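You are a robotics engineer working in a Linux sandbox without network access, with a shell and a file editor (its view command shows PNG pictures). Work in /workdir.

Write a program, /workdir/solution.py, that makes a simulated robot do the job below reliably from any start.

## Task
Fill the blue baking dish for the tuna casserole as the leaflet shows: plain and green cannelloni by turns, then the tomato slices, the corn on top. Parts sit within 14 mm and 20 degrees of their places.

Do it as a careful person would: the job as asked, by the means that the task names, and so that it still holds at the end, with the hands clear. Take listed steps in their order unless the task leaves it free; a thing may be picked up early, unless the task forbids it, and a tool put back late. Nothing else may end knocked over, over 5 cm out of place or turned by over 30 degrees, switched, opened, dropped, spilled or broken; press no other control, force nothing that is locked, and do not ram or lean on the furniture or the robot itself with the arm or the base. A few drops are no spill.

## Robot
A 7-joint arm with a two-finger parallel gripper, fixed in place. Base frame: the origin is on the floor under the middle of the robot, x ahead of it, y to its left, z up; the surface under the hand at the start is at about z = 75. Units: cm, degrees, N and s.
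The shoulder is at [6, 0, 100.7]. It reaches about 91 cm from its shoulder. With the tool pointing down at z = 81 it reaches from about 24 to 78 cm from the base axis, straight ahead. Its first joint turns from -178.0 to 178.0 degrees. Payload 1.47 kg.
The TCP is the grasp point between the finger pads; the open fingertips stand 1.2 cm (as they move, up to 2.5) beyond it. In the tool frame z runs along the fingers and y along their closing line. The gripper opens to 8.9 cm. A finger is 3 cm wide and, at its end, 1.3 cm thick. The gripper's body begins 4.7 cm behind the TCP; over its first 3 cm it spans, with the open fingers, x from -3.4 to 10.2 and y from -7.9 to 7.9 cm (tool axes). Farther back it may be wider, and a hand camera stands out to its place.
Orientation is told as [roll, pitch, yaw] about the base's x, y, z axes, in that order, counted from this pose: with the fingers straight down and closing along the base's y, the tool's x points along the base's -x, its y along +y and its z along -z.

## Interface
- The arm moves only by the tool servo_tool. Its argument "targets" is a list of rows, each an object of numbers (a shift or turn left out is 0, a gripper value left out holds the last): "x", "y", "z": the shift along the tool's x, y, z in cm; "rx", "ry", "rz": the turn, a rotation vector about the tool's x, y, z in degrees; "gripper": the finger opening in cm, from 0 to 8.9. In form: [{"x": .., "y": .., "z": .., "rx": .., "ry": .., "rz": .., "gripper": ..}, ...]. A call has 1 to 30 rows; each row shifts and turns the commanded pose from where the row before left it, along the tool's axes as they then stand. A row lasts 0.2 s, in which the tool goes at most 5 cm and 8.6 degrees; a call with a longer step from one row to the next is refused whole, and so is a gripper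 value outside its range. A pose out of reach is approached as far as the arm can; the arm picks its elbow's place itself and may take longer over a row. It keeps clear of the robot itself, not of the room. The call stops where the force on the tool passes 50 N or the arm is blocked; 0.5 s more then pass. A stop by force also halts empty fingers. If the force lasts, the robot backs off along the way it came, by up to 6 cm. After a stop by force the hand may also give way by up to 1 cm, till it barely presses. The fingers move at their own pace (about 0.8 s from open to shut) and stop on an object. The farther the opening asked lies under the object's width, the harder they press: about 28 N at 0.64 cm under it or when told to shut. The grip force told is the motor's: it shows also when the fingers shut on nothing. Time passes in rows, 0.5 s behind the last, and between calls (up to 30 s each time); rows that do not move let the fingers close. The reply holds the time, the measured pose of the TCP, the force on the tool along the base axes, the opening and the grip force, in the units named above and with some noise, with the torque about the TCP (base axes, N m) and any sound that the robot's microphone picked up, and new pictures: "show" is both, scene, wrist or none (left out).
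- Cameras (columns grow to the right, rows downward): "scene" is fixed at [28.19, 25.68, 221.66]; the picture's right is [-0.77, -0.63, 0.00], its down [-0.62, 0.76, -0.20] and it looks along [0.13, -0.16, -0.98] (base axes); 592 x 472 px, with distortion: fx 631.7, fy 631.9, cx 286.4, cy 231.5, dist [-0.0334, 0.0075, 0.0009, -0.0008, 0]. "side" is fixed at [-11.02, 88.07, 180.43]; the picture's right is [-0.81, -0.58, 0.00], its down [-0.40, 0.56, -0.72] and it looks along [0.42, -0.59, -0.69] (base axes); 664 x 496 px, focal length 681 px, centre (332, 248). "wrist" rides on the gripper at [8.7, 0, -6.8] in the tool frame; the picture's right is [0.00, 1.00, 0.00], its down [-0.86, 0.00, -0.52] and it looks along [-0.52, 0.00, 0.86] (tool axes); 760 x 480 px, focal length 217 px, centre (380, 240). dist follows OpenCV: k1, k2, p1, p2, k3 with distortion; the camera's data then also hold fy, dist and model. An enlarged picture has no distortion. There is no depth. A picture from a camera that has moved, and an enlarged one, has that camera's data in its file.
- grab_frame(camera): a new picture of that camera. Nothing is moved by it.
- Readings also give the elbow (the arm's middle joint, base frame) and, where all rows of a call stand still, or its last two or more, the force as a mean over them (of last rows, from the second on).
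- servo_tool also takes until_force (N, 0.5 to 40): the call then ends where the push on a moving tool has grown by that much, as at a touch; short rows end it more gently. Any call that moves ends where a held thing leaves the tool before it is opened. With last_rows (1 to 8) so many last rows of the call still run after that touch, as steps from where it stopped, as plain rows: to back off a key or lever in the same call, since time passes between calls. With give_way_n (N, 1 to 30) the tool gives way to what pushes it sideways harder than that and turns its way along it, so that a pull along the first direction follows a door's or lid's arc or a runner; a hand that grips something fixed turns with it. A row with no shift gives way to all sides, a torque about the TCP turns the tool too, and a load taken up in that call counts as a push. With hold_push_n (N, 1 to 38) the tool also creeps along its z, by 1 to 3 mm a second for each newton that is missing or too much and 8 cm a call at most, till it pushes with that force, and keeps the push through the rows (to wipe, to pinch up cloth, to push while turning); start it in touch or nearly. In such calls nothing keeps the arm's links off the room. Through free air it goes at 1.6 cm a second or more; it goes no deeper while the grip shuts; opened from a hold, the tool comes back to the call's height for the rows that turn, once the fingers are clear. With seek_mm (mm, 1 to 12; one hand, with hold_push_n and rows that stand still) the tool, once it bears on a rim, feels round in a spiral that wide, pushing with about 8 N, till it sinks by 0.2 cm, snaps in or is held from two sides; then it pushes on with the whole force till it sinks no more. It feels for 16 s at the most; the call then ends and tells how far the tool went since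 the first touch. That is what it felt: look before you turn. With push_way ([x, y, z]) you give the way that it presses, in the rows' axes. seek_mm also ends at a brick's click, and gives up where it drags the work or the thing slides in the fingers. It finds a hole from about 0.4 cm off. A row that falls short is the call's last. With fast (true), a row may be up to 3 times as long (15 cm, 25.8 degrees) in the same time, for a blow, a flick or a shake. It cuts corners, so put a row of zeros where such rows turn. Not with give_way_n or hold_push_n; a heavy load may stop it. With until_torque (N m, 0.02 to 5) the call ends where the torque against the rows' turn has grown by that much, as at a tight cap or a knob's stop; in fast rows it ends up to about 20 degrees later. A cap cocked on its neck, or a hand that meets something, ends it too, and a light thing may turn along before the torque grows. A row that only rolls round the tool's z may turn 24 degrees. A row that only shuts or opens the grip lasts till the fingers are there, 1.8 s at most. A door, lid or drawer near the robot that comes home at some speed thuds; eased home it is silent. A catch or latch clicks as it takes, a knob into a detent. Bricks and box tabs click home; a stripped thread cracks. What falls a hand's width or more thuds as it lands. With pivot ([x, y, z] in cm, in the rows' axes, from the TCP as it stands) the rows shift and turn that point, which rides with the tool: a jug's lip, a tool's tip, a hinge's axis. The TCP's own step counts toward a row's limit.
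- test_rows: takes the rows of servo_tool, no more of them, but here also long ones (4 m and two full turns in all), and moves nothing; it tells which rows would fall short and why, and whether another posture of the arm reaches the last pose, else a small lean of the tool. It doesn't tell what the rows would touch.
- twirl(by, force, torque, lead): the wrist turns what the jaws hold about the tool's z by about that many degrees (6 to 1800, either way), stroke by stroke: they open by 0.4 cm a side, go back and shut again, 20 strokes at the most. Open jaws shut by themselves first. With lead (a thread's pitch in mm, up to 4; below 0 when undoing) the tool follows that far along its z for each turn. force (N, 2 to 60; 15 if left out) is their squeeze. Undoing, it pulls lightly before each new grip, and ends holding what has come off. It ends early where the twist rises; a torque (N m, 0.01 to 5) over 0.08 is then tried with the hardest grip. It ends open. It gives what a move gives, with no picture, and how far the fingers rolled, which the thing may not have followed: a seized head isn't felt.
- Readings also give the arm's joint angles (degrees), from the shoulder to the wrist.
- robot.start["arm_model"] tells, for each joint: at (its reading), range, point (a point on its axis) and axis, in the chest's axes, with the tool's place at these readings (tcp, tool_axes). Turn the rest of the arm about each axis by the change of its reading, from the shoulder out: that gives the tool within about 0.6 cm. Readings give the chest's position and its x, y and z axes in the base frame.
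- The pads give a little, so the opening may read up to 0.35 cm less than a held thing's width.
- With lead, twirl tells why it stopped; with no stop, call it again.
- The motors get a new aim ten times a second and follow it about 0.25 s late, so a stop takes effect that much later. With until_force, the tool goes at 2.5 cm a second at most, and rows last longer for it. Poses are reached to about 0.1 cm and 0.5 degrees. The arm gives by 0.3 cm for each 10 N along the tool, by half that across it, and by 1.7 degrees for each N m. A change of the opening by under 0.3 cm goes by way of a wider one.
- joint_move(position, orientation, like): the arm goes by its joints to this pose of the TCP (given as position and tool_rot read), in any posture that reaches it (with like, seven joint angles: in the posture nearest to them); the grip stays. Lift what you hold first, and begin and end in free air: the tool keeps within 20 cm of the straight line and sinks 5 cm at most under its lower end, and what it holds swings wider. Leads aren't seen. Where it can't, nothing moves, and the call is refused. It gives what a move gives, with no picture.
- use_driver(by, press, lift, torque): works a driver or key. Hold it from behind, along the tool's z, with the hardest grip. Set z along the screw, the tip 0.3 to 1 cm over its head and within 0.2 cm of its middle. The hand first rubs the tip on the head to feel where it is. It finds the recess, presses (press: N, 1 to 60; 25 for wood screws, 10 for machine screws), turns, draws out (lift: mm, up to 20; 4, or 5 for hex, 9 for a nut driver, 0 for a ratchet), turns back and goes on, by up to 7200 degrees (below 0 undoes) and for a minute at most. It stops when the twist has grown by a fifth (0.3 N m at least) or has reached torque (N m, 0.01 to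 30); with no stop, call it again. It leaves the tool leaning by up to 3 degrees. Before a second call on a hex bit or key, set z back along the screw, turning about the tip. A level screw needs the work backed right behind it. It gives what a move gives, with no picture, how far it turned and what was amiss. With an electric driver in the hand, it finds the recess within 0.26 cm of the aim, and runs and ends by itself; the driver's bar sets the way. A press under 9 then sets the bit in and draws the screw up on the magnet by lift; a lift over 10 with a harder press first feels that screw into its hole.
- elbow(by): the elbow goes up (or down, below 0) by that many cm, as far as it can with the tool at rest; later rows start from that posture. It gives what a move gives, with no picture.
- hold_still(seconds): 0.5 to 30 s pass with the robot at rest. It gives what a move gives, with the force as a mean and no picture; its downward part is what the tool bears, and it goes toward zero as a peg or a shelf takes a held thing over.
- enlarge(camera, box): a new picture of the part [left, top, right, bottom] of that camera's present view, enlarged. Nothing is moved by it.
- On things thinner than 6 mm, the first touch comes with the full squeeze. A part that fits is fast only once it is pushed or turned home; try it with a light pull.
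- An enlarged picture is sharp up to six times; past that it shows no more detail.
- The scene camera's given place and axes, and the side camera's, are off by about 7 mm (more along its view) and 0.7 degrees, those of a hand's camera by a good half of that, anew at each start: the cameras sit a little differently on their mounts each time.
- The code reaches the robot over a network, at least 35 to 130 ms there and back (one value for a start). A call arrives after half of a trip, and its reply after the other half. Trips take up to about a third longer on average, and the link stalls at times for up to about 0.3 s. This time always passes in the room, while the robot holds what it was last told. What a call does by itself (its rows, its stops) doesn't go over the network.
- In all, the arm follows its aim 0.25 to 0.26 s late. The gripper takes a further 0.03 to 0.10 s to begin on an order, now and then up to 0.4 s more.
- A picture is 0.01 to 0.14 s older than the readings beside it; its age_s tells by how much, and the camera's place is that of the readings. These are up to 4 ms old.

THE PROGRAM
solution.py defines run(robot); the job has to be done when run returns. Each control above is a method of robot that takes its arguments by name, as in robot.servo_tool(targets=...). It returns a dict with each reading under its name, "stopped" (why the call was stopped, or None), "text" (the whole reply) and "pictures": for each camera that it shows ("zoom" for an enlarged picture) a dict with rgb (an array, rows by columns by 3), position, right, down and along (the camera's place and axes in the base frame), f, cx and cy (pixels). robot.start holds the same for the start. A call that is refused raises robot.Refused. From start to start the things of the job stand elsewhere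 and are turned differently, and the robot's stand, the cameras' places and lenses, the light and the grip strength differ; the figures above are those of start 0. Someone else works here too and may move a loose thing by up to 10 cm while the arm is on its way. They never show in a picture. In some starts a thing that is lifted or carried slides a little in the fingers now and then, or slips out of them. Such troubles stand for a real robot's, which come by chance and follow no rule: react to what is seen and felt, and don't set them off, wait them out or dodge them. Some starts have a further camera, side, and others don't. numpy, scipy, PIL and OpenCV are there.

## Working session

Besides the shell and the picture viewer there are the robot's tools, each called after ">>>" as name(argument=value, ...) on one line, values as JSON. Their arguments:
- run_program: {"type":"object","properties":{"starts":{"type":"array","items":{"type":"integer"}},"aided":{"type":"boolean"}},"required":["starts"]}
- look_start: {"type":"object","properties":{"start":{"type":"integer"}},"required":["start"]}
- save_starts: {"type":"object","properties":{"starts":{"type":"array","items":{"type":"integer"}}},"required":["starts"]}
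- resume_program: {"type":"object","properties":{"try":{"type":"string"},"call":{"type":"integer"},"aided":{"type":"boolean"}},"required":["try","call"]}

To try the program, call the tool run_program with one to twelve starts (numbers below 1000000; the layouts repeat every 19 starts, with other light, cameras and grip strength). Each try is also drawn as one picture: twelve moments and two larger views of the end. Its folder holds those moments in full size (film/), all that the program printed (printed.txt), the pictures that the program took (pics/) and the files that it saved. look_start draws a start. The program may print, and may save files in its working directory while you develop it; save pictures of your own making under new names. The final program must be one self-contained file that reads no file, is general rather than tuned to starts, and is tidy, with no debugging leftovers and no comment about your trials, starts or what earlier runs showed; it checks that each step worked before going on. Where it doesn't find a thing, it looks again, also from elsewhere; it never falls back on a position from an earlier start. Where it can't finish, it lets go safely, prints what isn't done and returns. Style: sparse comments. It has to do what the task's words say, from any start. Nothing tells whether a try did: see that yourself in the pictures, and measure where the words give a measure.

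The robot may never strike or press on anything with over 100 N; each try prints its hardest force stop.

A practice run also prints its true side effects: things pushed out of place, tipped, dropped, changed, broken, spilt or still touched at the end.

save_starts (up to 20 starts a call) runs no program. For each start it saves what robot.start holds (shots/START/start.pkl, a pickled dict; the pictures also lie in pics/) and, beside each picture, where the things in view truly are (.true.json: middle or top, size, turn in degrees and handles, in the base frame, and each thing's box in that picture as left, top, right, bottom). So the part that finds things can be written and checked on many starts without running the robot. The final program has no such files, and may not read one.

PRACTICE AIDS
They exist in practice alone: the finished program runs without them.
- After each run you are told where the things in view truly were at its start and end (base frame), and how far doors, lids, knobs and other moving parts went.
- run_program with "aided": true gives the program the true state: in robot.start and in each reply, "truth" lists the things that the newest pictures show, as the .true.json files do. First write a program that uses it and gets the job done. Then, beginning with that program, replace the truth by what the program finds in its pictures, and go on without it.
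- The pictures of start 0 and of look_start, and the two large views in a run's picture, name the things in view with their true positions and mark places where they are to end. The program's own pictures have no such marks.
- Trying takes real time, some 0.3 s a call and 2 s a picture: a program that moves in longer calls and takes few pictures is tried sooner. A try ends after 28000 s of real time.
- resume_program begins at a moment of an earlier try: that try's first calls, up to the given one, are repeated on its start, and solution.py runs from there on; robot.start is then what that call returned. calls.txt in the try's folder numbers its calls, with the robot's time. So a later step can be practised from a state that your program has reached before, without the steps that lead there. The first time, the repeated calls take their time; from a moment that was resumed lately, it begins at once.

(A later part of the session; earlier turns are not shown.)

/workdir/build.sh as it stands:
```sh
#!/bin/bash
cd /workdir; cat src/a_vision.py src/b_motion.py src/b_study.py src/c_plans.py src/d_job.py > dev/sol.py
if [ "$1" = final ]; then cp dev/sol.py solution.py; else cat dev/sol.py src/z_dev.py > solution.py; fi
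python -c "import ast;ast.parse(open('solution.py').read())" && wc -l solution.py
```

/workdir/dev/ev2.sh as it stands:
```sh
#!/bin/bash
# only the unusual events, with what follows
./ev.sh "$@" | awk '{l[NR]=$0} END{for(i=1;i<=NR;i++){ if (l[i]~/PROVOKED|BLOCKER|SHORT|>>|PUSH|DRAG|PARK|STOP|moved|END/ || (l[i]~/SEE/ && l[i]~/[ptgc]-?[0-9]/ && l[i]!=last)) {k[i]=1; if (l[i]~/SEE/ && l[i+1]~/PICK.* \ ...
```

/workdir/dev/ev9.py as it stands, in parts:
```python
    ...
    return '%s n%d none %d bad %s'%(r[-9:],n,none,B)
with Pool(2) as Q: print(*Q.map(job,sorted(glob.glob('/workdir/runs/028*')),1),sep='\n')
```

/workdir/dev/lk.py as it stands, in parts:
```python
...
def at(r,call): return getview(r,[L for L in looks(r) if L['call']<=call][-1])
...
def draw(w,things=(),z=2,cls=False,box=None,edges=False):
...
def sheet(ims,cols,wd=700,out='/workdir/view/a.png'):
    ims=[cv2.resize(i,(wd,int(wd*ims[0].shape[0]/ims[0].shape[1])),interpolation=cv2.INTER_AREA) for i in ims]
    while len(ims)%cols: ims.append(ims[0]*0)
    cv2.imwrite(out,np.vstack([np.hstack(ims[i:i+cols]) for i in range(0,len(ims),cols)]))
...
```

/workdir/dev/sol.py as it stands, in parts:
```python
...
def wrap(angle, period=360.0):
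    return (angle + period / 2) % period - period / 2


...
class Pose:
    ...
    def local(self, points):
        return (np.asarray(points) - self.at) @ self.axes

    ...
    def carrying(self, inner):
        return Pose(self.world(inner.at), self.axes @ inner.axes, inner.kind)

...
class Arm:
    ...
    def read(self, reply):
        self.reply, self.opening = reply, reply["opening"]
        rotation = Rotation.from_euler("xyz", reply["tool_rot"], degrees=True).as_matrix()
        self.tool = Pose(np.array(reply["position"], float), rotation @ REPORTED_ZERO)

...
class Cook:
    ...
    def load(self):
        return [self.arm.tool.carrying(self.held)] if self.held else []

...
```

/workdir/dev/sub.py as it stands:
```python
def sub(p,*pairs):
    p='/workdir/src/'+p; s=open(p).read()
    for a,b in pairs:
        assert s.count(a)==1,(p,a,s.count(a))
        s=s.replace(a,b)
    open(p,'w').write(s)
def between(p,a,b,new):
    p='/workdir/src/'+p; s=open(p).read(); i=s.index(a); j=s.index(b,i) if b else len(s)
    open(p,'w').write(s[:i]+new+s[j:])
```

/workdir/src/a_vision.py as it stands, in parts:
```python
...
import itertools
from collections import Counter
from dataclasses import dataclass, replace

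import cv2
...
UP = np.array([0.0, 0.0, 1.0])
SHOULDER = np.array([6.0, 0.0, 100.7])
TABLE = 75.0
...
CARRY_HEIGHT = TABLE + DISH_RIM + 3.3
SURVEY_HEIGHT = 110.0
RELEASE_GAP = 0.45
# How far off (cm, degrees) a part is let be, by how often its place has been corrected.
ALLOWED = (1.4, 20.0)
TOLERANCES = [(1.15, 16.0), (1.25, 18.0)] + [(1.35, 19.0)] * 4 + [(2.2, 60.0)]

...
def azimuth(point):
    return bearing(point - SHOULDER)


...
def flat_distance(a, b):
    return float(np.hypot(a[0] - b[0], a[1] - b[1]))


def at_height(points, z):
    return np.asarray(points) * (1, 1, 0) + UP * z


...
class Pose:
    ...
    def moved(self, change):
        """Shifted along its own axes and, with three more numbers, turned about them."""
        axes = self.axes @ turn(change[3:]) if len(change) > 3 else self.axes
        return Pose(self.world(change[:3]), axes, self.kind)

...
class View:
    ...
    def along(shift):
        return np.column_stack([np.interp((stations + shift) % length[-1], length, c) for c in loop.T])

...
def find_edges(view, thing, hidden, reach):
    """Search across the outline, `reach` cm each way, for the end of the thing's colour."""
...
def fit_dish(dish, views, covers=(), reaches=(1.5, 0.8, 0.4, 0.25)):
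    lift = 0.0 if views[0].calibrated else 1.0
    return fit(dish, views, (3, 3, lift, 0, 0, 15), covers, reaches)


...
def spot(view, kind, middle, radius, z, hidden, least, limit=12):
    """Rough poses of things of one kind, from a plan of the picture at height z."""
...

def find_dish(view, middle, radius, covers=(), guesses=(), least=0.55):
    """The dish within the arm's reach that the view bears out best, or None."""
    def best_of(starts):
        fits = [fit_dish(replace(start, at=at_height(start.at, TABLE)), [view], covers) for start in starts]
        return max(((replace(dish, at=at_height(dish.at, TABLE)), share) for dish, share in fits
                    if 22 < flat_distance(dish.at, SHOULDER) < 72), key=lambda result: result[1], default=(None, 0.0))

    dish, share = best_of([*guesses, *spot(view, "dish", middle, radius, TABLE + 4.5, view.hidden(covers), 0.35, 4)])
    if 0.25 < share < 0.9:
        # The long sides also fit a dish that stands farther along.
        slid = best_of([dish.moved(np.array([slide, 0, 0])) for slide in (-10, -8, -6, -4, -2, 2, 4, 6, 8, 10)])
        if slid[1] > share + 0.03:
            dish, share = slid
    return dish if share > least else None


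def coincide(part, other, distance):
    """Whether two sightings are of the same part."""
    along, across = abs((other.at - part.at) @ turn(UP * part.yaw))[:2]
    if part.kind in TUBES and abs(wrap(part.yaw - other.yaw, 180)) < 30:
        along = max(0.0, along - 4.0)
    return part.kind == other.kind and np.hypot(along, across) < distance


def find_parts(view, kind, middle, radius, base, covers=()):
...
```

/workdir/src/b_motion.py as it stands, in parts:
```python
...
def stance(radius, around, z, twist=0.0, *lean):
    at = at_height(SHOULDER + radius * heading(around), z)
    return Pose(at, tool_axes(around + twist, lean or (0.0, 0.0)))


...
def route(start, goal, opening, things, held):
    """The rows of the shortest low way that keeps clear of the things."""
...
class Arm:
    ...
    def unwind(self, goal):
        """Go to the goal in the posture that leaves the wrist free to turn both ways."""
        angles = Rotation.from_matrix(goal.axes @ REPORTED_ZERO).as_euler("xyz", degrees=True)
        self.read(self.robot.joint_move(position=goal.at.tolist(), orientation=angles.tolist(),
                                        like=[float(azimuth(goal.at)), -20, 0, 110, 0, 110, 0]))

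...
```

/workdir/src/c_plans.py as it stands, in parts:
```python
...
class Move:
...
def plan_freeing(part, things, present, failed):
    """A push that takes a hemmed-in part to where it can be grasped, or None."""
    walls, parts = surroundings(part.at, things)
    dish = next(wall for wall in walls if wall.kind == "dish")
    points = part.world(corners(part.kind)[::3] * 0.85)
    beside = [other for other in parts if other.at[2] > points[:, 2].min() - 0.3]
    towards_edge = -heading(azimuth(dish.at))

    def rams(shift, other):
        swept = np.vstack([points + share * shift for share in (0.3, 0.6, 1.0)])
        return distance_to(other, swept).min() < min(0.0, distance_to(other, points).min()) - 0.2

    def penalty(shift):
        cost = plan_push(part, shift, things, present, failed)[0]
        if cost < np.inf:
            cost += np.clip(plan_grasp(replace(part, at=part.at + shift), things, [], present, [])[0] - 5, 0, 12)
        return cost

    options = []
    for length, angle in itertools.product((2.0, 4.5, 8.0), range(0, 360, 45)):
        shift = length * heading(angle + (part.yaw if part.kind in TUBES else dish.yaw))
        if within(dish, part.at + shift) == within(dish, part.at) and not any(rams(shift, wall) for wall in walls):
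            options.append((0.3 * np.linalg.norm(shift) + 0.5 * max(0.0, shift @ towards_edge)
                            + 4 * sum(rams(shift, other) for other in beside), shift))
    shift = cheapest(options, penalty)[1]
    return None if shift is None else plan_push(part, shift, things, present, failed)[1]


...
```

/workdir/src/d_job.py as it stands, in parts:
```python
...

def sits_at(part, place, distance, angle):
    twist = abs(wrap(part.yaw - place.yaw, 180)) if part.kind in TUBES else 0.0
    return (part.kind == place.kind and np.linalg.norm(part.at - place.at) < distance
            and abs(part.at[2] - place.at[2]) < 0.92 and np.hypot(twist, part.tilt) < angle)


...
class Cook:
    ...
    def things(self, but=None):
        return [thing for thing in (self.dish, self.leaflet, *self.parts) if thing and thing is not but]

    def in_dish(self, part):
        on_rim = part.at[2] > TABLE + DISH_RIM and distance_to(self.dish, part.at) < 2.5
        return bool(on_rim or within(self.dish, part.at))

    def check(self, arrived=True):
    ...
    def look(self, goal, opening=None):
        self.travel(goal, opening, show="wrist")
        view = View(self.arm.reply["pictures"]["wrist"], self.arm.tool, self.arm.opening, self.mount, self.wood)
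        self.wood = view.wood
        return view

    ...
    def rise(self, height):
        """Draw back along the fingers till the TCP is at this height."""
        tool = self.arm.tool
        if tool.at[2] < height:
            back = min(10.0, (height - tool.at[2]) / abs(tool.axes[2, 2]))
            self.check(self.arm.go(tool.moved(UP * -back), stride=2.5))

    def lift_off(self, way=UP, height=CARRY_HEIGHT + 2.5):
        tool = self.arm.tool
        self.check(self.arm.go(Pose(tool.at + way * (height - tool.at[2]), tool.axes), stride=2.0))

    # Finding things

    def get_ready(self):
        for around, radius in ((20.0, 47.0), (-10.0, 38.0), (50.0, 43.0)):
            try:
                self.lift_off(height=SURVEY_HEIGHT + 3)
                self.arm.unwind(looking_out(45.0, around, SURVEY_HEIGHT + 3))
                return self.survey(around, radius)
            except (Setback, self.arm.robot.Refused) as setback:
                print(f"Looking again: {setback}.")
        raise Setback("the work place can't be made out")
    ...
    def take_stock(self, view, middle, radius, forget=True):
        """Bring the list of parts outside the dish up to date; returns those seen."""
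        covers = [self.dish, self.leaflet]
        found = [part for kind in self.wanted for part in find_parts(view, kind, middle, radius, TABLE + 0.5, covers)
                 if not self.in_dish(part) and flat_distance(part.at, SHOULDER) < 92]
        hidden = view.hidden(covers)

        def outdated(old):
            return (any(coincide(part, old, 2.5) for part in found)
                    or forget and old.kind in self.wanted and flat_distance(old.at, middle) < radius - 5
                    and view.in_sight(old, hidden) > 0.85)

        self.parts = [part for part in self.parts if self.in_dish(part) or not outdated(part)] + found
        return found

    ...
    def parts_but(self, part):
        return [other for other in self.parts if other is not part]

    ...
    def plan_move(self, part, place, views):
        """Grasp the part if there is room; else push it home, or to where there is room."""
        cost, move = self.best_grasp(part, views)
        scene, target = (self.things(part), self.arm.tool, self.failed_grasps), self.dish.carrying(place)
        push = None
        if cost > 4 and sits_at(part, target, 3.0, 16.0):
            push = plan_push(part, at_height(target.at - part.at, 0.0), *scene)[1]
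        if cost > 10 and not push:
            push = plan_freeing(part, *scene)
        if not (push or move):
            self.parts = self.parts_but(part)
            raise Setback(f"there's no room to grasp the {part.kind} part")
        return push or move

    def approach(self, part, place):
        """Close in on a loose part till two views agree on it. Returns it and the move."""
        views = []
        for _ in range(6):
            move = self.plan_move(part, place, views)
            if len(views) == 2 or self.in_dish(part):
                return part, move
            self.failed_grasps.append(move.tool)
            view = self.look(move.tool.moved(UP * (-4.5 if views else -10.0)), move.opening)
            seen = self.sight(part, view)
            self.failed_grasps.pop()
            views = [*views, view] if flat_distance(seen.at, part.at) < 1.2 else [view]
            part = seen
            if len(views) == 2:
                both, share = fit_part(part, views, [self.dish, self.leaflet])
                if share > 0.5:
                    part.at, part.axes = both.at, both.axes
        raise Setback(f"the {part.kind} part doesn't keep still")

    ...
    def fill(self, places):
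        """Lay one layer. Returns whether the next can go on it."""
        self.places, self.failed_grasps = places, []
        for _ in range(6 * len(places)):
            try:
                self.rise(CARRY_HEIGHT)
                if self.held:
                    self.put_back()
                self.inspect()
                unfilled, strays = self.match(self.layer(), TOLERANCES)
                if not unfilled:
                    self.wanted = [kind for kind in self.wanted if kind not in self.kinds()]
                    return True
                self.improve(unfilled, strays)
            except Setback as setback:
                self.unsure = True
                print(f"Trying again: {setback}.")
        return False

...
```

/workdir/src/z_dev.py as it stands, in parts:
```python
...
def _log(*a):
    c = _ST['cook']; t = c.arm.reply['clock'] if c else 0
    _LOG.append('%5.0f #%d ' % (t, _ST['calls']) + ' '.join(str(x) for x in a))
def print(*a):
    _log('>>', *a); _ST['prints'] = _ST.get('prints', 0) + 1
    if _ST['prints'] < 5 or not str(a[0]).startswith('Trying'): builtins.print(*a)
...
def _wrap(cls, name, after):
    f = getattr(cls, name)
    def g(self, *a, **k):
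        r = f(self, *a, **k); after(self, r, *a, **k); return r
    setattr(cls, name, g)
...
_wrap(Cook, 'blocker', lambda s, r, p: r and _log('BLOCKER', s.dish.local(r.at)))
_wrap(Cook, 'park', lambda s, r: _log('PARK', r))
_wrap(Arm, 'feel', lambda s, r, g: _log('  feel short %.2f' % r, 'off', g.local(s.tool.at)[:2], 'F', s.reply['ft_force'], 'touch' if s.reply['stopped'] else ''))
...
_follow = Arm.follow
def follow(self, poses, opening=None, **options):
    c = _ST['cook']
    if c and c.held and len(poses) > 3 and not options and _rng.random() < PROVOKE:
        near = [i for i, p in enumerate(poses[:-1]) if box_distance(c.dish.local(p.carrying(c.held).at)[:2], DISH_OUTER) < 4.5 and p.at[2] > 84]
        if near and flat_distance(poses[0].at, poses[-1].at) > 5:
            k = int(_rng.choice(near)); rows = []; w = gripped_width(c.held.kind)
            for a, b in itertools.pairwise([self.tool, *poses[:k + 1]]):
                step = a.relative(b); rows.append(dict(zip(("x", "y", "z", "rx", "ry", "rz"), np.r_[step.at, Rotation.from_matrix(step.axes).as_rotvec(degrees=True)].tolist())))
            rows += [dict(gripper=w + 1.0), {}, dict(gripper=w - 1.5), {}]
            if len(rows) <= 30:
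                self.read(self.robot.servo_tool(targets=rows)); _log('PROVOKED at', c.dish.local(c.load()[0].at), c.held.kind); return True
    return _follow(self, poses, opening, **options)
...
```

```bash
cd /workdir/dev; cat lk.py; cat lg.sh ev.sh; nproc; for r in 030_start2034 030_start2035 030_start2040 030_start2047; do echo == $r; ./ev2.sh $r | cut -c1-220 | head -40; done
```

```text
from sol import *
import pickle,json,glob,sys,os
np.set_printoptions(precision=2,suppress=True,linewidth=200)
KN={'plain':'plain','spina':'green','tomat':'tomato','corn ':'corn','blue ':'dish'}
COL={'plain':(255,255,160),'corn':(255,190,0),'green':(0,200,0),'tomato':(255,0,0),'dish':(0,60,255),'white':(190,190,190),'brown':(110,60,30)}
def rundir(r): return glob.glob(f'/workdir/runs/*{r}')[-1] if not os.path.isdir(str(r)) else r
def looks(r):
    L=pickle.load(open(rundir(r)+'/looks.pkl','rb')); F=sorted(glob.glob(rundir(r)+'/pics/*_wrist.png'),key=lambda f:int(os.path.basename(f).split('_')[0]))[1:]
    for l,f in zip(L,F): l['file']=f[:-4]
    return L
def getview(r,L):
    f=L['file']; p=json.load(open(f+'.json')); p['rgb']=cv2.imread(f+'.png')[...,::-1]
    w=View(p,Pose(L['p'],L['R']),L['opening'],L['mount'],L['wood']); w.things=[Pose(a,x,k) for k,a,x in L['things']]; w.truth=L['truth']; w.call=L['call']
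    w.held=L['held'] and Pose(L['held'][1],L['held'][2],L['held'][0]); return w
def at(r,call): return getview(r,[L for L in looks(r) if L['call']<=call][-1])
def classes(w):
    o=sum(w.maps[k][...,None]*np.array(c) for k,c in COL.items()); o=o*(1-.6*w.hand[...,None])+w.hand[...,None]*(60,0,60)
    return np.clip(o,0,255).astype(np.uint8)[...,::-1].copy()
def draw(w,things=(),z=2,cls=False,box=None,edges=False):
    im=cv2.resize(classes(w) if cls else w.rgb.astype(np.uint8)[...,::-1].copy(),None,fx=z,fy=z,interpolation=cv2.INTER_CUBIC)
    P=lambda p: tuple(np.int32(np.round((np.clip(p,-99,9999)+.5)*z-.5)))
    for t in things:
        if t.kind=='leaflet': continue
        for p in outline(w,t)[1]: cv2.circle(im,P(p),1,(255,0,255),-1)
        if edges:
            for p in find_edges(w,t,w.hand,.25)[1]: cv2.circle(im,P(p),1,(255,255,0),-1)
    if box: im=im[box[1]*z:box[3]*z,box[0]*z:box[2]*z].copy()
    cv2.putText(im,str(w.call),(4,20),0,.7,(255,0,255),2)
    return im
def sheet(ims,cols,wd=700,out='/workdir/view/a.png'):
    ims=[cv2.resize(i,(wd,int(wd*ims[0].shape[0]/ims[0].shape[1])),interpolation=cv2.INTER_AREA) for i in ims]
    while len(ims)%cols: ims.append(ims[0]*0)
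    cv2.imwrite(out,np.vstack([np.hstack(ims[i:i+cols]) for i in range(0,len(ims),cols)]))
def truths(w):
    out=[]
    for t in w.truth or []:
        k=KN.get(t['name'][:5])
        if not k: continue
        p=lying(t['centre'],t['yaw']+(90 if k in TUBES else 0),k); p.t=t
        if k=='dish': p.at[2]=75
        out.append(p)
    return out
if __name__=='__main__':
    r=sys.argv[1]; ws=[at(r,int(c)) for c in sys.argv[2:]]
    sheet([draw(w,w.things) for w in ws],min(len(ws),3 if len(ws)>4 else 2),600 if len(ws)>4 else 760)
#!/bin/bash
# lg.sh run [from to] : compact log
f=$(ls -d /workdir/runs/*$1 | tail -1)/log.txt
awk -v a=${2:-0} -v b=${3:-99999} '{n=substr($2,2)+0} n>=a && n<=b' $f | sed -E 's/ +/ /g; s/\[ /[/g; s/ \]/]/g; s/; the commanded pose[a-z ,]*//; s/ J \[.*//; s/stopped in row/row/; s/Trying again: //' | cut -c1-${W:-170}
#!/bin/bash
# ev.sh run [from to]: events only
W=400 ./lg.sh "$@" | grep -v -E "feel short|  ?grip |held change|over:|STUDY|SOUND|STOP.*leaves|STOP.*left" | sed -E 's/^ ?[0-9]+ //; s/ held \[.*//; s/ err \[[^]]*\]//; s/ yaw -?[0-9]+//; s/ [ptgc]-?0\.[0-6],-?0\.[0-6],-?0\.[0-3]\/[0-9](\([0-9.]+\))?/ ./g; s/ post / /; s/ +/ /g' | cut -c1-150
2
== 030_start2034
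#134 SEE . . . . p-0.7,-0.2,-0.0/1(0.7)
#160 SEE . . . . p-0.7,-0.2,-0.0/0(0.7) g-0.7,-0.1,-0.0/0(0.7)
#369 PROVOKED at [10.34 -1.47 9.57] corn
#379 SEE c3.1,2.7,0.4/62(4.2) . .
#379 PICK corn [10.08 -0.06 5.25] tilt 62/63
#470 >> The dish is filled.
#470 END cpu 229
== 030_start2035
#118 >> the green part isn't where it was.
#212 PROVOKED at [10.25 1.5 9.66] tomato
#222 SEE . . t2.8,-1.2,2.3/32(3.7)
#222 PICK tomato [9.81 1.62 5.76] tilt 32/31
#233 PARK True
#407 PARK True
#423 PROVOKED at [10.42 2.71 9.52] corn
#433 SEE . . . c3.3,-0.0,2.1/4(4.0)
#433 PICK corn [10.32 2.77 7.04] tilt 4/7
#445 PARK True
#510 PARK True
#541 >> The dish is filled.
#541 END cpu 263
== 030_start2040
#237 PROVOKED at [-9.2 1.24 9.56] tomato
#247 SEE . t-1.8,-1.7,1.2/2(0.2) . . .
#247 PICK tomato [-8.84 1.12 4.66] tilt 2/0
#259 PARK True
#411 PROVOKED at [10.24 -0.06 9.63] corn
#421 SEE . c3.2,2.8,0.3/62 . . .
#421 PICK corn [10.18 -0.04 5.21] err n/a
#472 >> The dish is filled.
#472 END cpu 249
== 030_start2047
#176 PROVOKED at [-10.26 -3.09 9.47] tomato
#186 SEE t-2.9,-0.2,1.7/46(3.4) .
#186 PICK tomato [-9.92 -2.99 5.2] tilt 46/47
#197 PARK True
#409 PROVOKED at [-9.83 -2.11 9.7] corn
#419 SEE c-2.6,0.9,2.0/3(0.2) . . . .
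#419 PICK corn [-9.56 -1.92 6.89] tilt 3/0
#431 PARK True
#489 >> The dish is filled.
#489 END cpu 228
```

```bash
cd /workdir/dev; grep -h "PICK\|PUSH\|DRAG" ../runs/030_start2036/log.txt | sed -E 's/err.*post/post/' | cut -c1-200 | head -60
```

```text
   58 #23 PICK plain [ 13.4  -19.38   2.31] post [ 36. -53.   0.   0.] 4.9 J [-24 -15  61 148  20  41  38] E [  3   7 130]
   95 #42 PICK green [  3.29 -12.59   1.24] post [ 41. -20.  -0.  -7.] 4.9 J [-46  11  68 137 -23  44  40] E [ 15  -2 129]
  128 #61 PICK plain [ 15.95 -25.52   2.32] post [ 39. -42.   0.   0.] 4.9 J [-44 -40  86 139  50  56   5] E [ -4  17 123]
  161 #80 PICK green [  2.61 -27.83   2.32] post [ 50. -30.   0.   0.] 4.9 J [-83 -39 110 117  46  57   0] E [  9  20 122]
  194 #99 PICK plain [  9.35 -35.43   2.22] post [51. 95.  0.  0.] 4.9 J [-10  32  60 116 -35  52 -70] E [ 24   2 124]
  228 #118 PICK green [ -5.24 -36.54   1.82] post [ 62. -50.  -8.   2.] 4.9 J [  5  49  40  77 -25  69  61] E [ 31   6 117]
  275 #150 PUSH [-1.4  -1.43] plain [-8.3   0.02  2.18] post [ 45. -48.   0.   0.] 0.0 J [-128  -11  129  119   10   55   95] E [ 14   4 129]
  324 #164 DRAG [0.25 1.31] green [-5.5  -1.31  1.8 ] post [ 46. -20.   0.   0.] 0.0 J [-130  -10  132  119    9   54   96] E [ 14   4 129]
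  400 #182 PICK green [ 13.66 -19.14   2.24] post [ 36. -53.   0.   0.] 4.9 J [-112   10  146  150   -9   38   59] E [  9  -2 130]
  463 #210 PICK tomato [ 1.91 21.9   1.2 ] post [41. 77.  0.  0.] 7.0 J [-116   23   84  139  -34   44  -52] E [  6 -13 127]
  495 #230 PICK tomato [12.77 22.47  1.26] post [31. 26.  0.  0.] 7.0 J [-157   36  112  156  -45   49    8] E [ -7 -10 126]
  527 #250 PICK tomato [ 7.87 30.76  1.25] post [40. 62.  0.  0.] 7.0 J [-135   34   88  139  -46   50  -29] E [ -2 -15 125]
  550 #270 PICK tomato [9.79 2.9  5.77] post [ 31.  91. -22.   1.] 7.0 J [-83  28  83 120 -32  60 -65] E [ 13 -14 126]
  599 #285 PICK tomato [9.23 2.85 5.63] post [ 31. -51. -21.  -1.] 7.0 J [-83  26  82 121 -31  59 -66] E [ 13 -13 127]
  672 #309 PICK tomato [ 2.03 21.81  1.36] post [ 41. -28.   0.   0.] 7.0 J [-109    8   76  141  -12   38   37] E [  9  -7 130]
  707 #329 PICK tomato [ 0.72 29.56  1.27] post [ 45. -20.   0.   0.] 7.0 J [-87  14  48 131 -16  41  31] E [ 10 -10 128]
  740 #349 PICK tomato [-0.55 37.26  1.25] post [51. 47.  0.  0.] 7.0 J [-99  30  56 117 -33  50 -24] E [  8 -18 125]
  772 #369 PICK tomato [ 9.01 39.74  1.16] post [45. 57.  0.  0.] 7.0 J [-126   28   72  129  -37   48  -30] E [  1 -15 126]
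  827 #398 PICK corn [-5.78 20.69  1.78] post [47. 57.  0.  0.] 5.9 J [-91  31  68 124 -38  51 -30] E [ 11 -17 125]
  855 #418 PICK corn [-13.    19.48   1.81] post [54. 68.  0.  0.] 5.9 J [-75  40  60 108 -42  57 -41] E [ 16 -19 121]
  880 #438 PICK corn [10.47  0.06  4.89] post [31. -9.  4.  6.] 5.9 J [-84  30  85 121 -35  61 -62] E [ 13 -14 126]
  934 #462 PICK corn [ 2.67 21.38  1.73] post [40. 47.  0.  0.] 5.9 J [-161  -48  106  114 -126  -63   85] E [ 29   3 119]
```

```bash
cd /workdir/dev; python - <<'E'
import pickle,glob,re,numpy as np
s=pickle.load(open(glob.glob('../shots/*/start.pkl')[0],'rb'))
for j in s['arm_model']['joints'] if isinstance(s['arm_model'],dict) and 'joints' in s['arm_model'] else [s['arm_model']]: print(j)
for d in sorted(glob.glob('../runs/02[89]*'))+sorted(glob.glob('../runs/030*')):
    J=[[int(x) for x in m.split()] for m in re.findall(r"J \[([^\]]*)\]",open(d+'/log.txt').read())]
    J=np.array(J); print(d[-9:],'min',J.min(0),'max',J.max(0))
E
sed -n '/#462/,/#500/p' ../runs/030_start2036/log.txt | cut -c1-230 | head -30; ./lg.sh 030_start2036 438 462
```

```text
{'at': [87.92, -33.91, -53.45, 108.13, -26.7, 93.25, -141.92], 'range': [[-175.0, 175.0], [-116.0, 118.0], [-175.0, 175.0], [-3.0, 181.0], [-175.0, 175.0], [-95.0, 178.0], [-175.0, 175.0]], 'point': [[6.0, 0.0, 0.0], [6.0, 0.0, 0.0], [5.41, -16.34, 24.32], [9.72, -13.9, 26.06], [38.48, 4.19, 34.94], [38.48, 4.19, 34.94], [44.47, 8.87, 25.25]], 'axis': [[0.0, 0.0, 1.0], [-0.9993, 0.0363, 0.0], [-0.0202, -0.5576, 0.8299], [-0.5709, 0.6879, 0.4482], [0.7863, 0.6151, 0.0575], [-0.6161, 0.7876, -0.0003], [0.0009, 0.0003, -1.0]], 'slides': [False, False, False, False, False, False, False], 'tcp': [44.49, 8.87, 10.27], 'tool_axes': [[-1.0, 0.0009, -0.0009], [0.0009, 1.0, 0.0003], [0.0009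, 0.0003, -1.0]]}
start2014 min [-150  -50   40   64  -60   37 -121] max [ 19  61 147 165  37  83  68]
start2015 min [  2 -17  10  59 -43  35 -61] max [ 72  56  64 159  13  70  65]
start2016 min [-105  -30   29   57  -45   10  -82] max [-14  72  60 167  33  70 104]
start2017 min [-156  -51   38   64  -48   40  -51] max [  6  63 111 156  56  69  90]
start2020 min [-23 -17  25  63 -40  27 -55] max [ 65  58  60 157  24  75  65]
start2021 min [-61 -38 -26  65 -30  35 -87] max [ 31  53  56 169  33  77  54]
start2022 min [-38 -33 -54  51 -50  20 -86] max [ 55  60  57 170  35  71  62]
start2023 min [-88 -64  15  52 -43  27 -79] max [ 28  56 152 159  43  62  58]
start2024 min [ -4 -23  -2  61 -60  27 -58] max [ 68  59  55 168  25  69  59]
start2027 min [-14  -6  20  50 -48  21 -19] max [ 79  64  45 149   7  72 106]
start2029 min [-15  14 -11  49 -52  12 -50] max [ 78  65  70 130   8  78 116]
start2031 min [-127  -72   41   49  -46   36  -58] max [-21  66 117 166  46  76  41]
start2018 min [-152  -69   52   47  -30   36  -93] max [ 13  30 140 154  80  80  74]
start2019 min [-138  -35   11   56  -51   11  -78] max [ -4  64 124 165  31  72  53]
start2025 min [ -59  -38  -34   58  -38   20 -101] max [-17  61  60 167  61  59  36]
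start2026 min [-128  -16   38   52  -82   39  -57] max [ 48 100 121 168  23 102  99]
start2028 min [-162  -40   30  116  -25   39  -77] max [ -8  25 114 165  47  64  40]
start2030 min [-142  -43   10   71  -36   37  -42] max [ -5  54 133 164  45  66  57]
start2032 min [-102  -15   12   50  -54   34  -42] max [ 50  59 111 167  20  71  98]
start2033 min [-146  -54   33   68  -44   37 -124] max [-16  51 148 166  44  71  63]
start2034 min [-83 -27  36  56 -52  38  -4] max [ 69  64 117 157  39  75 111]
start2035 min [-175  -59   29   52  -47   10  -82] max [-30  72 122 167  61  72  88]
start2036 min [-161  -48   40   77 -126  -63  -70] max [  5  49 146 156  50  69  96]
start2040 min [-73 -35 -20  63 -33  35 -93] max [ 26  59  55 166  36  79  50]
start2042 min [-89 -64  36  52 -35  31 -79] max [ 29  39 154 162  44  62  56]
start2047 min [-78 -41 -16  74 -23  37 -83] max [  5  46 114 165  47  60  39]
  934 #462 PICK corn [ 2.67 21.38  1.73] err [-0.12 -0.04 -0.03] yaw 0 tilt 1/0 post [40. 47.  0.  0.] 5.9 J [-161  -48  106  114 -126  -63   85] E [ 29   3 119]
  939 #465   feel short 0.46 off [0.07 0.03] F [0.5, 0.5, 0.2] touch
  941 #467   grip 2.60 -> 4.15 26.7 F [-0.2, -0.4, -0.2]
  946 #471   held change [-0.1  -0.07  0.03] 0 share 1.00
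  946 #471   over: dish [ 0.08 -0.17  0.  ] yaw -0 tilt 0/0 | held [ 0.1  -0.05 -0.09] yaw 0 tilt 1/1
  948 #473 PUT [7.  2.8] at [6.91 2.91 4.9 ] tilt 0 fall 0.0 held [ 0.06 -0.07  1.66] post [33. 55. -0.  0.]
  952 #474   feel short 0.59 off [0.04 0.08] F [-0.1, -0.2, 1.2] touch
  953 #475   grip 4.60 -> 4.59 0.0 F [-0.6, 0.1, -0.2]
  956 #478 SEE c0.2,0.0,0.0/3(0.3) c-0.1,0.2,0.0/1(0.1)
  959 #479 SHORT [ 0.8  -5.02 -0.28] 12 post [ 55. -32.  88.  47.   0.   0.] joints [-175  -75   90   70 -104  -95   88] [ 35.  -3. 108.]
  961 #481 SHORT [ 0.8  -4.9  -0.22] 11 post [ 55. -32.  88.  47.   0.   0.] joints [-176  -75   90   70 -104  -95   88] [ 35.  -3. 108.]
  963 #483 SHORT [ 0.72 -4.85 -0.25] 11 post [ 55. -32.  88.  47.   0.   0.] joints [-175  -74   90   71 -104  -94   88] [ 35.  -3. 109.]
  966 #486 SHORT [ 0.64 -4.74 -0.21] 10 post [ 55. -32.  88.  47.   0.   0.] joints [-175  -75   90   71 -104  -94   88] [ 34.  -3. 109.]
  966 #486 >> Trying again: the arm fell short.
  973 #495 STUDY 10 2->2 unsure 4s
  973 #495 SEE c0.2,-0.0,0.0/0(0.3) c-0.1,0.2,0.0/0(0.1)
  980 #496 SHORT [ 5.26 -3.88 -0.63] 10 post [ 55. -32.  88.  77.   0.   0.] joints [-175  -74   92   66 -106  -95   64] [ 34.  -3. 109.]
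  982 #498 SHORT [ 5.09 -3.82 -0.53] 9 post [ 55. -32.  88.  77.   0.   0.] joints [-175  -74   92   66 -106  -94   64] [ 35.  -3. 109.]
  984 #500 SHORT [ 4.69 -3.68 -0.44] 8 post [ 55. -32.  88.  77.   0.   0.] joints [-175  -74   92   67 -105  -94   64] [ 35.  -3. 109.]
 880 #438 STUDY 8 1->2 unsure 8s
 880 #438 SEE c0.2,-0.1,0.0/0(0.3) c3.5,-2.7,-0.0/86(4.6)
 880 #438 PICK corn [10.47 0.06 4.89] err [-0.04 0.02 -0.09] yaw 0 tilt 86/86 post [31. -9. 4. 6.] 5.9
 900 #441 feel short -0.19 off [-0.03 0.1] F [0.4, -0.2, -0.7] 
 901 #442 grip 2.60 -> 4.15 27.5 F [-1.3, 0.1, 1.6]
 911 #447 feel short 1.88 off [1.4 0.05] F [-0.7, 0.2, 0.5] touch
 912 #448 grip 4.60 -> 4.58 0.0 F [0.4, 0.1, 0.3]
 916 #449 PARK True
 926 #458 STUDY 9 1->1 unsure 2s
 926 #458 SEE c0.2,-0.0,0.0/0(0.3)
 934 #462 PICK corn [2.67 21.38 1.73] err [-0.12 -0.04 -0.03] yaw 0 tilt 1/0 post [40. 47. 0. 0.] 5.9
```

```bash
cd /workdir/dev; cat > e.py <<'E'
from sub import *
between('a_vision.py','def find_dish(','def coincide(','''def find_dish(view, middle, radius, covers=(), guesses=(), least=0.55):
    """The dish within the arm's reach that the view bears out best, or None."""
    hidden = view.hidden(covers)

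    def best_of(starts):
        best = (0.0, 0.0, None)
        for start in starts:
            dish, share = fit_dish(replace(start, at=at_height(start.at, TABLE)), [view], covers)
            # A pose whose outline is mostly out of sight proves little, however well the rest fits.
            proof = (share - 0.3) * find_edges(view, dish, hidden, 0.25)[3]
            if share > 0.25 and 22 < flat_distance(dish.at, SHOULDER) < 72 and (not best[2] or proof > best[0]):
                best = (proof, share, replace(dish, at=at_height(dish.at, TABLE)))
        return best

    proof, share, dish = best_of([*guesses, *spot(view, "dish", middle, radius, TABLE + 4.5, hidden, 0.35, 4)])
    if dish and share < 0.9:
        # The long sides also fit a dish that stands farther along.
        slid = best_of([dish.moved(np.array([slide, 0, 0])) for slide in (-10, -8, -6, -4, -2, 2, 4, 6, 8, 10)])
        if slid[0] > proof + 2 and slid[1] > share:
            proof, share, dish = slid
    return dish if share > least else None


''')
sub('a_vision.py',('''# How far off (cm, degrees) a part is let be, by how often its place has been corrected.
ALLOWED = (1.4, 20.0)
TOLERANCES = [(1.15, 16.0), (1.25, 18.0)] + [(1.35, 19.0)] * 4 + [(2.2, 60.0)]''','''# How far off (cm, degrees, cm in height) a part is let be, by how often its place has been corrected.
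ALLOWED = (1.4, 20.0, 0.92)
TOLERANCES = [(1.15, 16.0, 0.6), (1.25, 18.0, 0.7)] + [(1.35, 19.0, 0.92)] * 4 + [(2.2, 60.0, 0.92)]'''))
sub('b_motion.py',('''    def follow(self, poses''','''    def wound_up(self):
        joints = self.reply["joint angles"]
        return max(abs(joints[0]), abs(joints[2]), abs(joints[4])) > 100 or joints[5] < 0

    def follow(self, poses'''))
sub('c_plans.py',('''                            + 4 * sum(rams(shift, other) for other in beside), shift))''','''                            + 4 * sum(rams(shift, other) for other in beside)
                            + 4 * sum(coincide(other, replace(part, at=part.at + shift), 2.0) for other in parts),
                            shift))'''))
sub('d_job.py',('''def sits_at(part, place, distance, angle):''','''def sits_at(part, place, distance, angle, height):'''),
('''abs(part.at[2] - place.at[2]) < 0.92 and''','''abs(part.at[2] - place.at[2]) < height and'''),
('''sits_at(part, target, 3.0, 16.0)''','''sits_at(part, target, 3.0, 16.0, 0.6)'''),
('''    # Finding things

    def get_ready''','''    def unwind(self):
        """Bring the joints back from their limits, high above the table."""
        high = stance(42.0, azimuth(self.arm.tool.at), SURVEY_HEIGHT + 3)
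        self.arm.follow(route(self.arm.tool, high, self.arm.opening, self.things(), self.held))
        if self.arm.tool.at[2] > SURVEY_HEIGHT:
            with suppress(self.arm.robot.Refused):
                self.arm.unwind(high)
        self.check()

    # Finding things

    def get_ready'''),
('''                self.rise(CARRY_HEIGHT)
                if self.held:''','''                self.rise(CARRY_HEIGHT)
                if self.arm.wound_up():
                    self.unwind()
                if self.held:'''),
('''                 if not self.in_dish(part) and flat_distance(part.at, SHOULDER) < 92]''','''                 if not self.in_dish(part) and flat_distance(part.at, SHOULDER) < 92 and abs(azimuth(part.at)) < 120]'''),
('''            self.failed_grasps.append(move.tool)
            view = self.look(move.tool.moved(UP * (-4.5 if views else -10.0)), move.opening)
''','''            self.failed_grasps.append(move.tool)
            try:
                view = self.look(move.tool.moved(UP * (-4.5 if views else -10.0)), move.opening)
            except Setback:
                self.parts = self.parts_but(part)
                raise
'''))
sub('a_vision.py',('from collections import Counter\n','from collections import Counter\nfrom contextlib import suppress\n'))
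sub('z_dev.py',("_wrap(Cook, 'park',","_wrap(Cook, 'unwind', lambda s, r: _log('UNWIND', np.round(s.arm.reply['joint angles']).astype(int), s.arm.tool.at))\n_wrap(Cook, 'park',"))
E
python e.py; cd ..; ./build.sh; cd dev; sed -i 's/PROVOKED|BLOCKER/PROVOKED|UNWIND|BLOCKER/' ev2.sh; sed -i "s#runs/028\*#runs/'+sys.argv[1]+'*#" ev9.py; time python ev9.py 030; time python ev9.py 028
```

```text
1877 solution.py
start2034 n28 none 0 bad []
start2035 n31 none 0 bad [(30, 3.8)]
start2036 n38 none 2 bad [(125, 3.9), (129, 3.5), ('UNMOVED', 487, None), ('UNMOVED', 507, None)]
start2040 n28 none 1 bad [('UNMOVED', 126, None)]
start2042 n60 none 3 bad [('UNMOVED', 355, 0.7), (355, 0.7), ('UNMOVED', 486, 0.5), ('UNMOVED', 516, 1.1), (516, 1.1), ('UNMOVED', 554, None), ('UNMOVED', 680, None), (784, 3.5)]
start2047 n28 none 0 bad []
start2014 n22 none 1 bad []
start2015 n22 none 0 bad [(30, 1.0)]
start2016 n24 none 1 bad []
start2017 n24 none 0 bad [(49, 2.0)]
start2020 n22 none 0 bad []
start2021 n22 none 0 bad []
start2022 n27 none 0 bad []
start2023 n23 none 0 bad []
start2024 n27 none 0 bad []
start2027 n24 none 1 bad [('UNMOVED', 326, None)]
start2029 n24 none 0 bad []
start2031 n22 none 0 bad [(30, 3.5)]
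real	2m6.201s
user	3m17.419s
sys	0m4.133s

real	2m30.232s
user	4m21.136s
sys	0m5.656s
```

```bash
cd /workdir/dev; ./lg.sh 030_start2040 122 140; ./lg.sh 028_start2027 322 340; cat > t.py <<'E'
from lk import *
ims=[]
for r,c in (('030_start2036',125),('030_start2036',127),('030_start2040',126),('028_start2027',326),('030_start2035',30),('030_start2042',516)):
    w=at(r,c); dish=[t for t in w.things if t.kind=='dish'][0]
    cov=[t for t in w.things if t.kind=='leaflet']+([w.tool.carrying(w.held)] if w.held else [])
    u=find_dish(w,dish.at,28.0,cov,[dish]); print(r,c,u and dish.local(u.at),fit_dish(dish,[w],cov)[1])
    ims.append(draw(w,[u or dish],edges=True))
sheet(ims,3,600)
E
python t.py
```

```text
 237 #122 feel short -0.06 off [0.02 -0.11] F [-1.1, -0.1, 0.3] 
 239 #123 grip 1.60 -> 3.12 28.0 F [0.7, 0.2, -0.9]
 245 #127 held change [-0.06 0.11 0.] 0 share 0.95
 245 #127 over: dish [-0.08 0.14 0.01] yaw 0 tilt 0/0 | held [-0.05 0.1 -0.06] yaw 0 tilt 4/5
 247 #129 PUT [8.75 0.] at [8.3 0. 3.8] tilt 0 fall 2.0 held [0.04 0.11 1.89] post [45. 82. -0. 0.]
 251 #130 feel short 0.17 off [0.08 0.02] F [0.1, 0.3, -1.2] 
 252 #131 grip 3.57 -> 3.57 0.0 F [-4.3, -0.6, 1.4]
 635 #322 grip 4.62 -> 4.60 0.0 F [-0.6, -0.3, -0.3]
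 638 #325 SEE c-0.0,-0.1,0.0/1
 646 #329 PICK corn [-1.6 11.97 0.93] err [0.07 -0.16 -0.02] yaw 0 tilt 0/0 post [67. -15. 7. 7.] 5.9
 652 #332 feel short 0.43 off [0.06 -0.] F [0.8, -0.1, 0.5] touch
 654 #334 grip 2.60 -> 4.07 28.1 F [0.8, 0.4, 0.4]
 660 #338 held change [-0.08 -0.06 0.06] 1 share 1.00
 660 #338 over: dish [0.02 -0.31 0.] yaw -1 tilt 0/0 | held [0.16 -0.09 -0.07] yaw 0 tilt 1/0
 662 #340 PUT [7. 2.8] at [6.78 2.92 4.9] tilt 0 fall 0.0 held [-0.41 -0.06 1.76] post [56. -8. 7. 7.]
030_start2036 125 [-0.07 -0.09  0.  ] 0.78125
030_start2036 127 [8.04 0.08 0.  ] 0.3333333333333333
030_start2040 126 None 0.7352941176470589
028_start2027 326 None 0.4583333333333333
030_start2035 30 [-0.07  0.03  0.  ] 0.7837837837837838
030_start2042 516 [ 1.04 -0.26  0.  ] 0.6511627906976745
```

View /workdir/view/a.png

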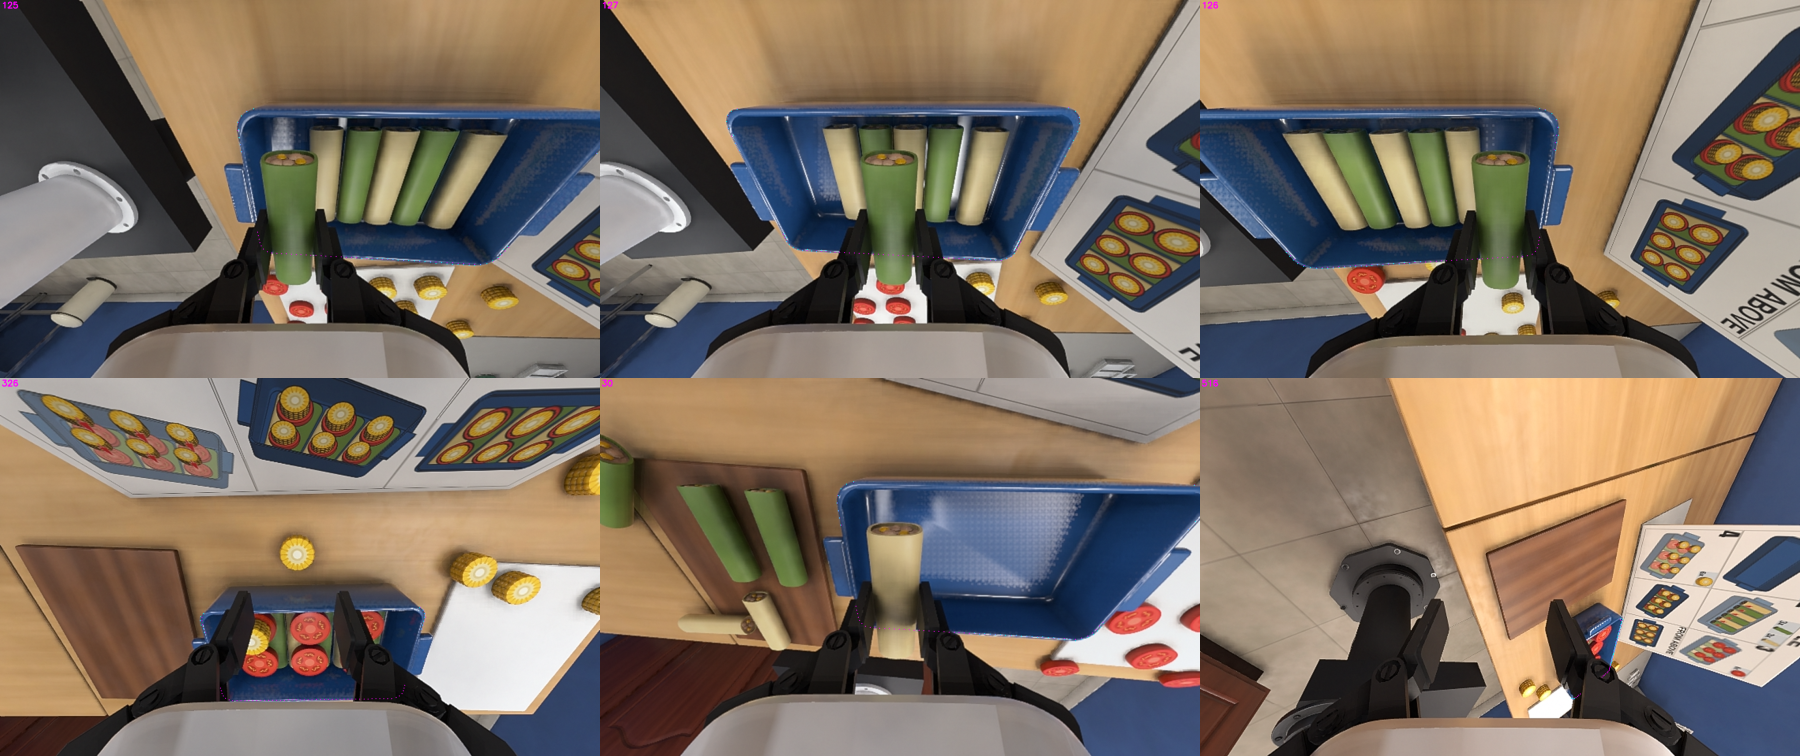

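```bash
cd /workdir/dev; cat > t.py <<'E'
from lk import *
for r,c in (('030_start2036',125),('030_start2040',126),('030_start2035',30)):
    w=at(r,c); dish=[t for t in w.things if t.kind=='dish'][0]
    cov=[t for t in w.things if t.kind=='leaflet']+([w.tool.carrying(w.held)] if w.held else [])
    hid=w.hidden(cov); print(r)
    for g in [dish,*spot(w,'dish',dish.at,28,TABLE+4.5,hid,0.35,4),*[dish.moved(np.array([s,0,0])) for s in (-10,-8,-6,-4,-2,2,4,6,8,10)]]:
        d,s=fit_dish(replace(g,at=at_height(g.at,TABLE)),[w],cov); n=find_edges(w,d,hid,.25)[3]
        print(dish.local(g.at),dish.local(d.at),'%.0f'%wrap(d.yaw-dish.yaw,180),'%.2f'%s,n,'%.1f'%((s-.3)*n))
E
python t.py
```

```text
030_start2036
[0. 0. 0.] [-0.07 -0.09  0.  ] 0 0.78 31 14.9
[ 0.43 -0.13  4.5 ] [-0.06 -0.08  0.  ] 0 0.78 31 14.9
[-10.   0.   0.] [-9.06  0.03  0.  ] -1 0.67 25 9.3
[-8. -0.  0.] [-8.  0.  0.] -1 0.60 50 15.0
[-6.  0.  0.] [-6.   -0.08  0.  ] -2 0.66 58 20.6
[-4.  0.  0.] [-3.87 -0.05  0.  ] -1 0.73 31 13.3
[-2.  0.  0.] [-2.1  -0.16  0.  ] -1 0.72 77 32.2
[ 2. -0.  0.] [ 0.66 -0.26  0.  ] -2 0.67 81 29.7
[ 4. -0.  0.] [ 2.87 -0.24  0.  ] -2 0.26 44 -1.7
[ 6. -0.  0.] [5.56 0.02 0.  ] 1 0.26 43 -1.9
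[8. 0. 0.] [ 8.76 -0.21  0.  ] -1 0.23 44 -3.2
[10. -0.  0.] [10. -0.  0.] 0 0.00 43 -12.9
030_start2040
[0. 0. 0.] [ 0.12 -0.11  0.  ] 0 0.74 34 14.8
[-4.  -0.4  4.5] [-3.68 -0.    0.  ] 2 0.51 82 17.5
[-10.  -0.   0.] [-10.  -0.   0.] -0 0.59 39 11.4
[-8.  0.  0.] [-8.16 -0.02  0.  ] 0 0.62 39 12.4
[-6.  0.  0.] [-5.99 -0.02  0.  ] 0 0.68 38 14.3
[-4. -0.  0.] [-4.4   0.01  0.  ] 1 0.50 71 14.2
[-2.  0.  0.] [ 0.12 -0.11  0.  ] 0 0.76 34 15.8
[ 2. -0.  0.] [ 0.01 -0.27  0.  ] -1 0.74 32 13.9
[4. 0. 0.] [1.83 0.05 0.  ] 1 0.47 40 6.9
[ 6. -0.  0.] [4.82 0.27 0.  ] 2 0.22 93 -7.5
[ 8. -0.  0.] [ 8. -0.  0.] 0 0.00 27 -8.1
[10.  0.  0.] [10.  0.  0.] 0 0.00 25 -7.5
030_start2035
[0. 0. 0.] [-0.07  0.03  0.  ] 0 0.78 37 17.9
[ 4.57 -1.12  4.5 ] [3.62 0.06 0.  ] -0 0.60 40 12.0
[ 25.46 -28.67   4.5 ] [ 25.46 -28.67   0.  ] 89 0.00 20 -6.0
[-10.  -0.   0.] [-10.  -0.   0.] 0 0.00 40 -12.0
[-8.  0.  0.] [-8.  0.  0.] 0 0.00 40 -12.0
[-6.  0.  0.] [-5.91 -0.07  0.  ] 1 0.26 39 -1.4
[-4. -0.  0.] [-2.82  0.1   0.  ] -0 0.40 91 9.5
[-2.  0.  0.] [-0.49  0.1   0.  ] -0 0.55 86 21.7
[ 2. -0.  0.] [2.18 0.06 0.  ] -0 0.58 38 10.6
[4. 0. 0.] [3.62 0.06 0.  ] -0 0.57 40 11.0
[ 6. -0.  0.] [6.   0.05 0.  ] -1 0.47 70 12.2
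[ 8. -0.  0.] [8.   0.03 0.  ] -0 0.46 66 10.8
[10.  0.  0.] [10.    0.03  0.  ] -0 0.47 63 11.0
```

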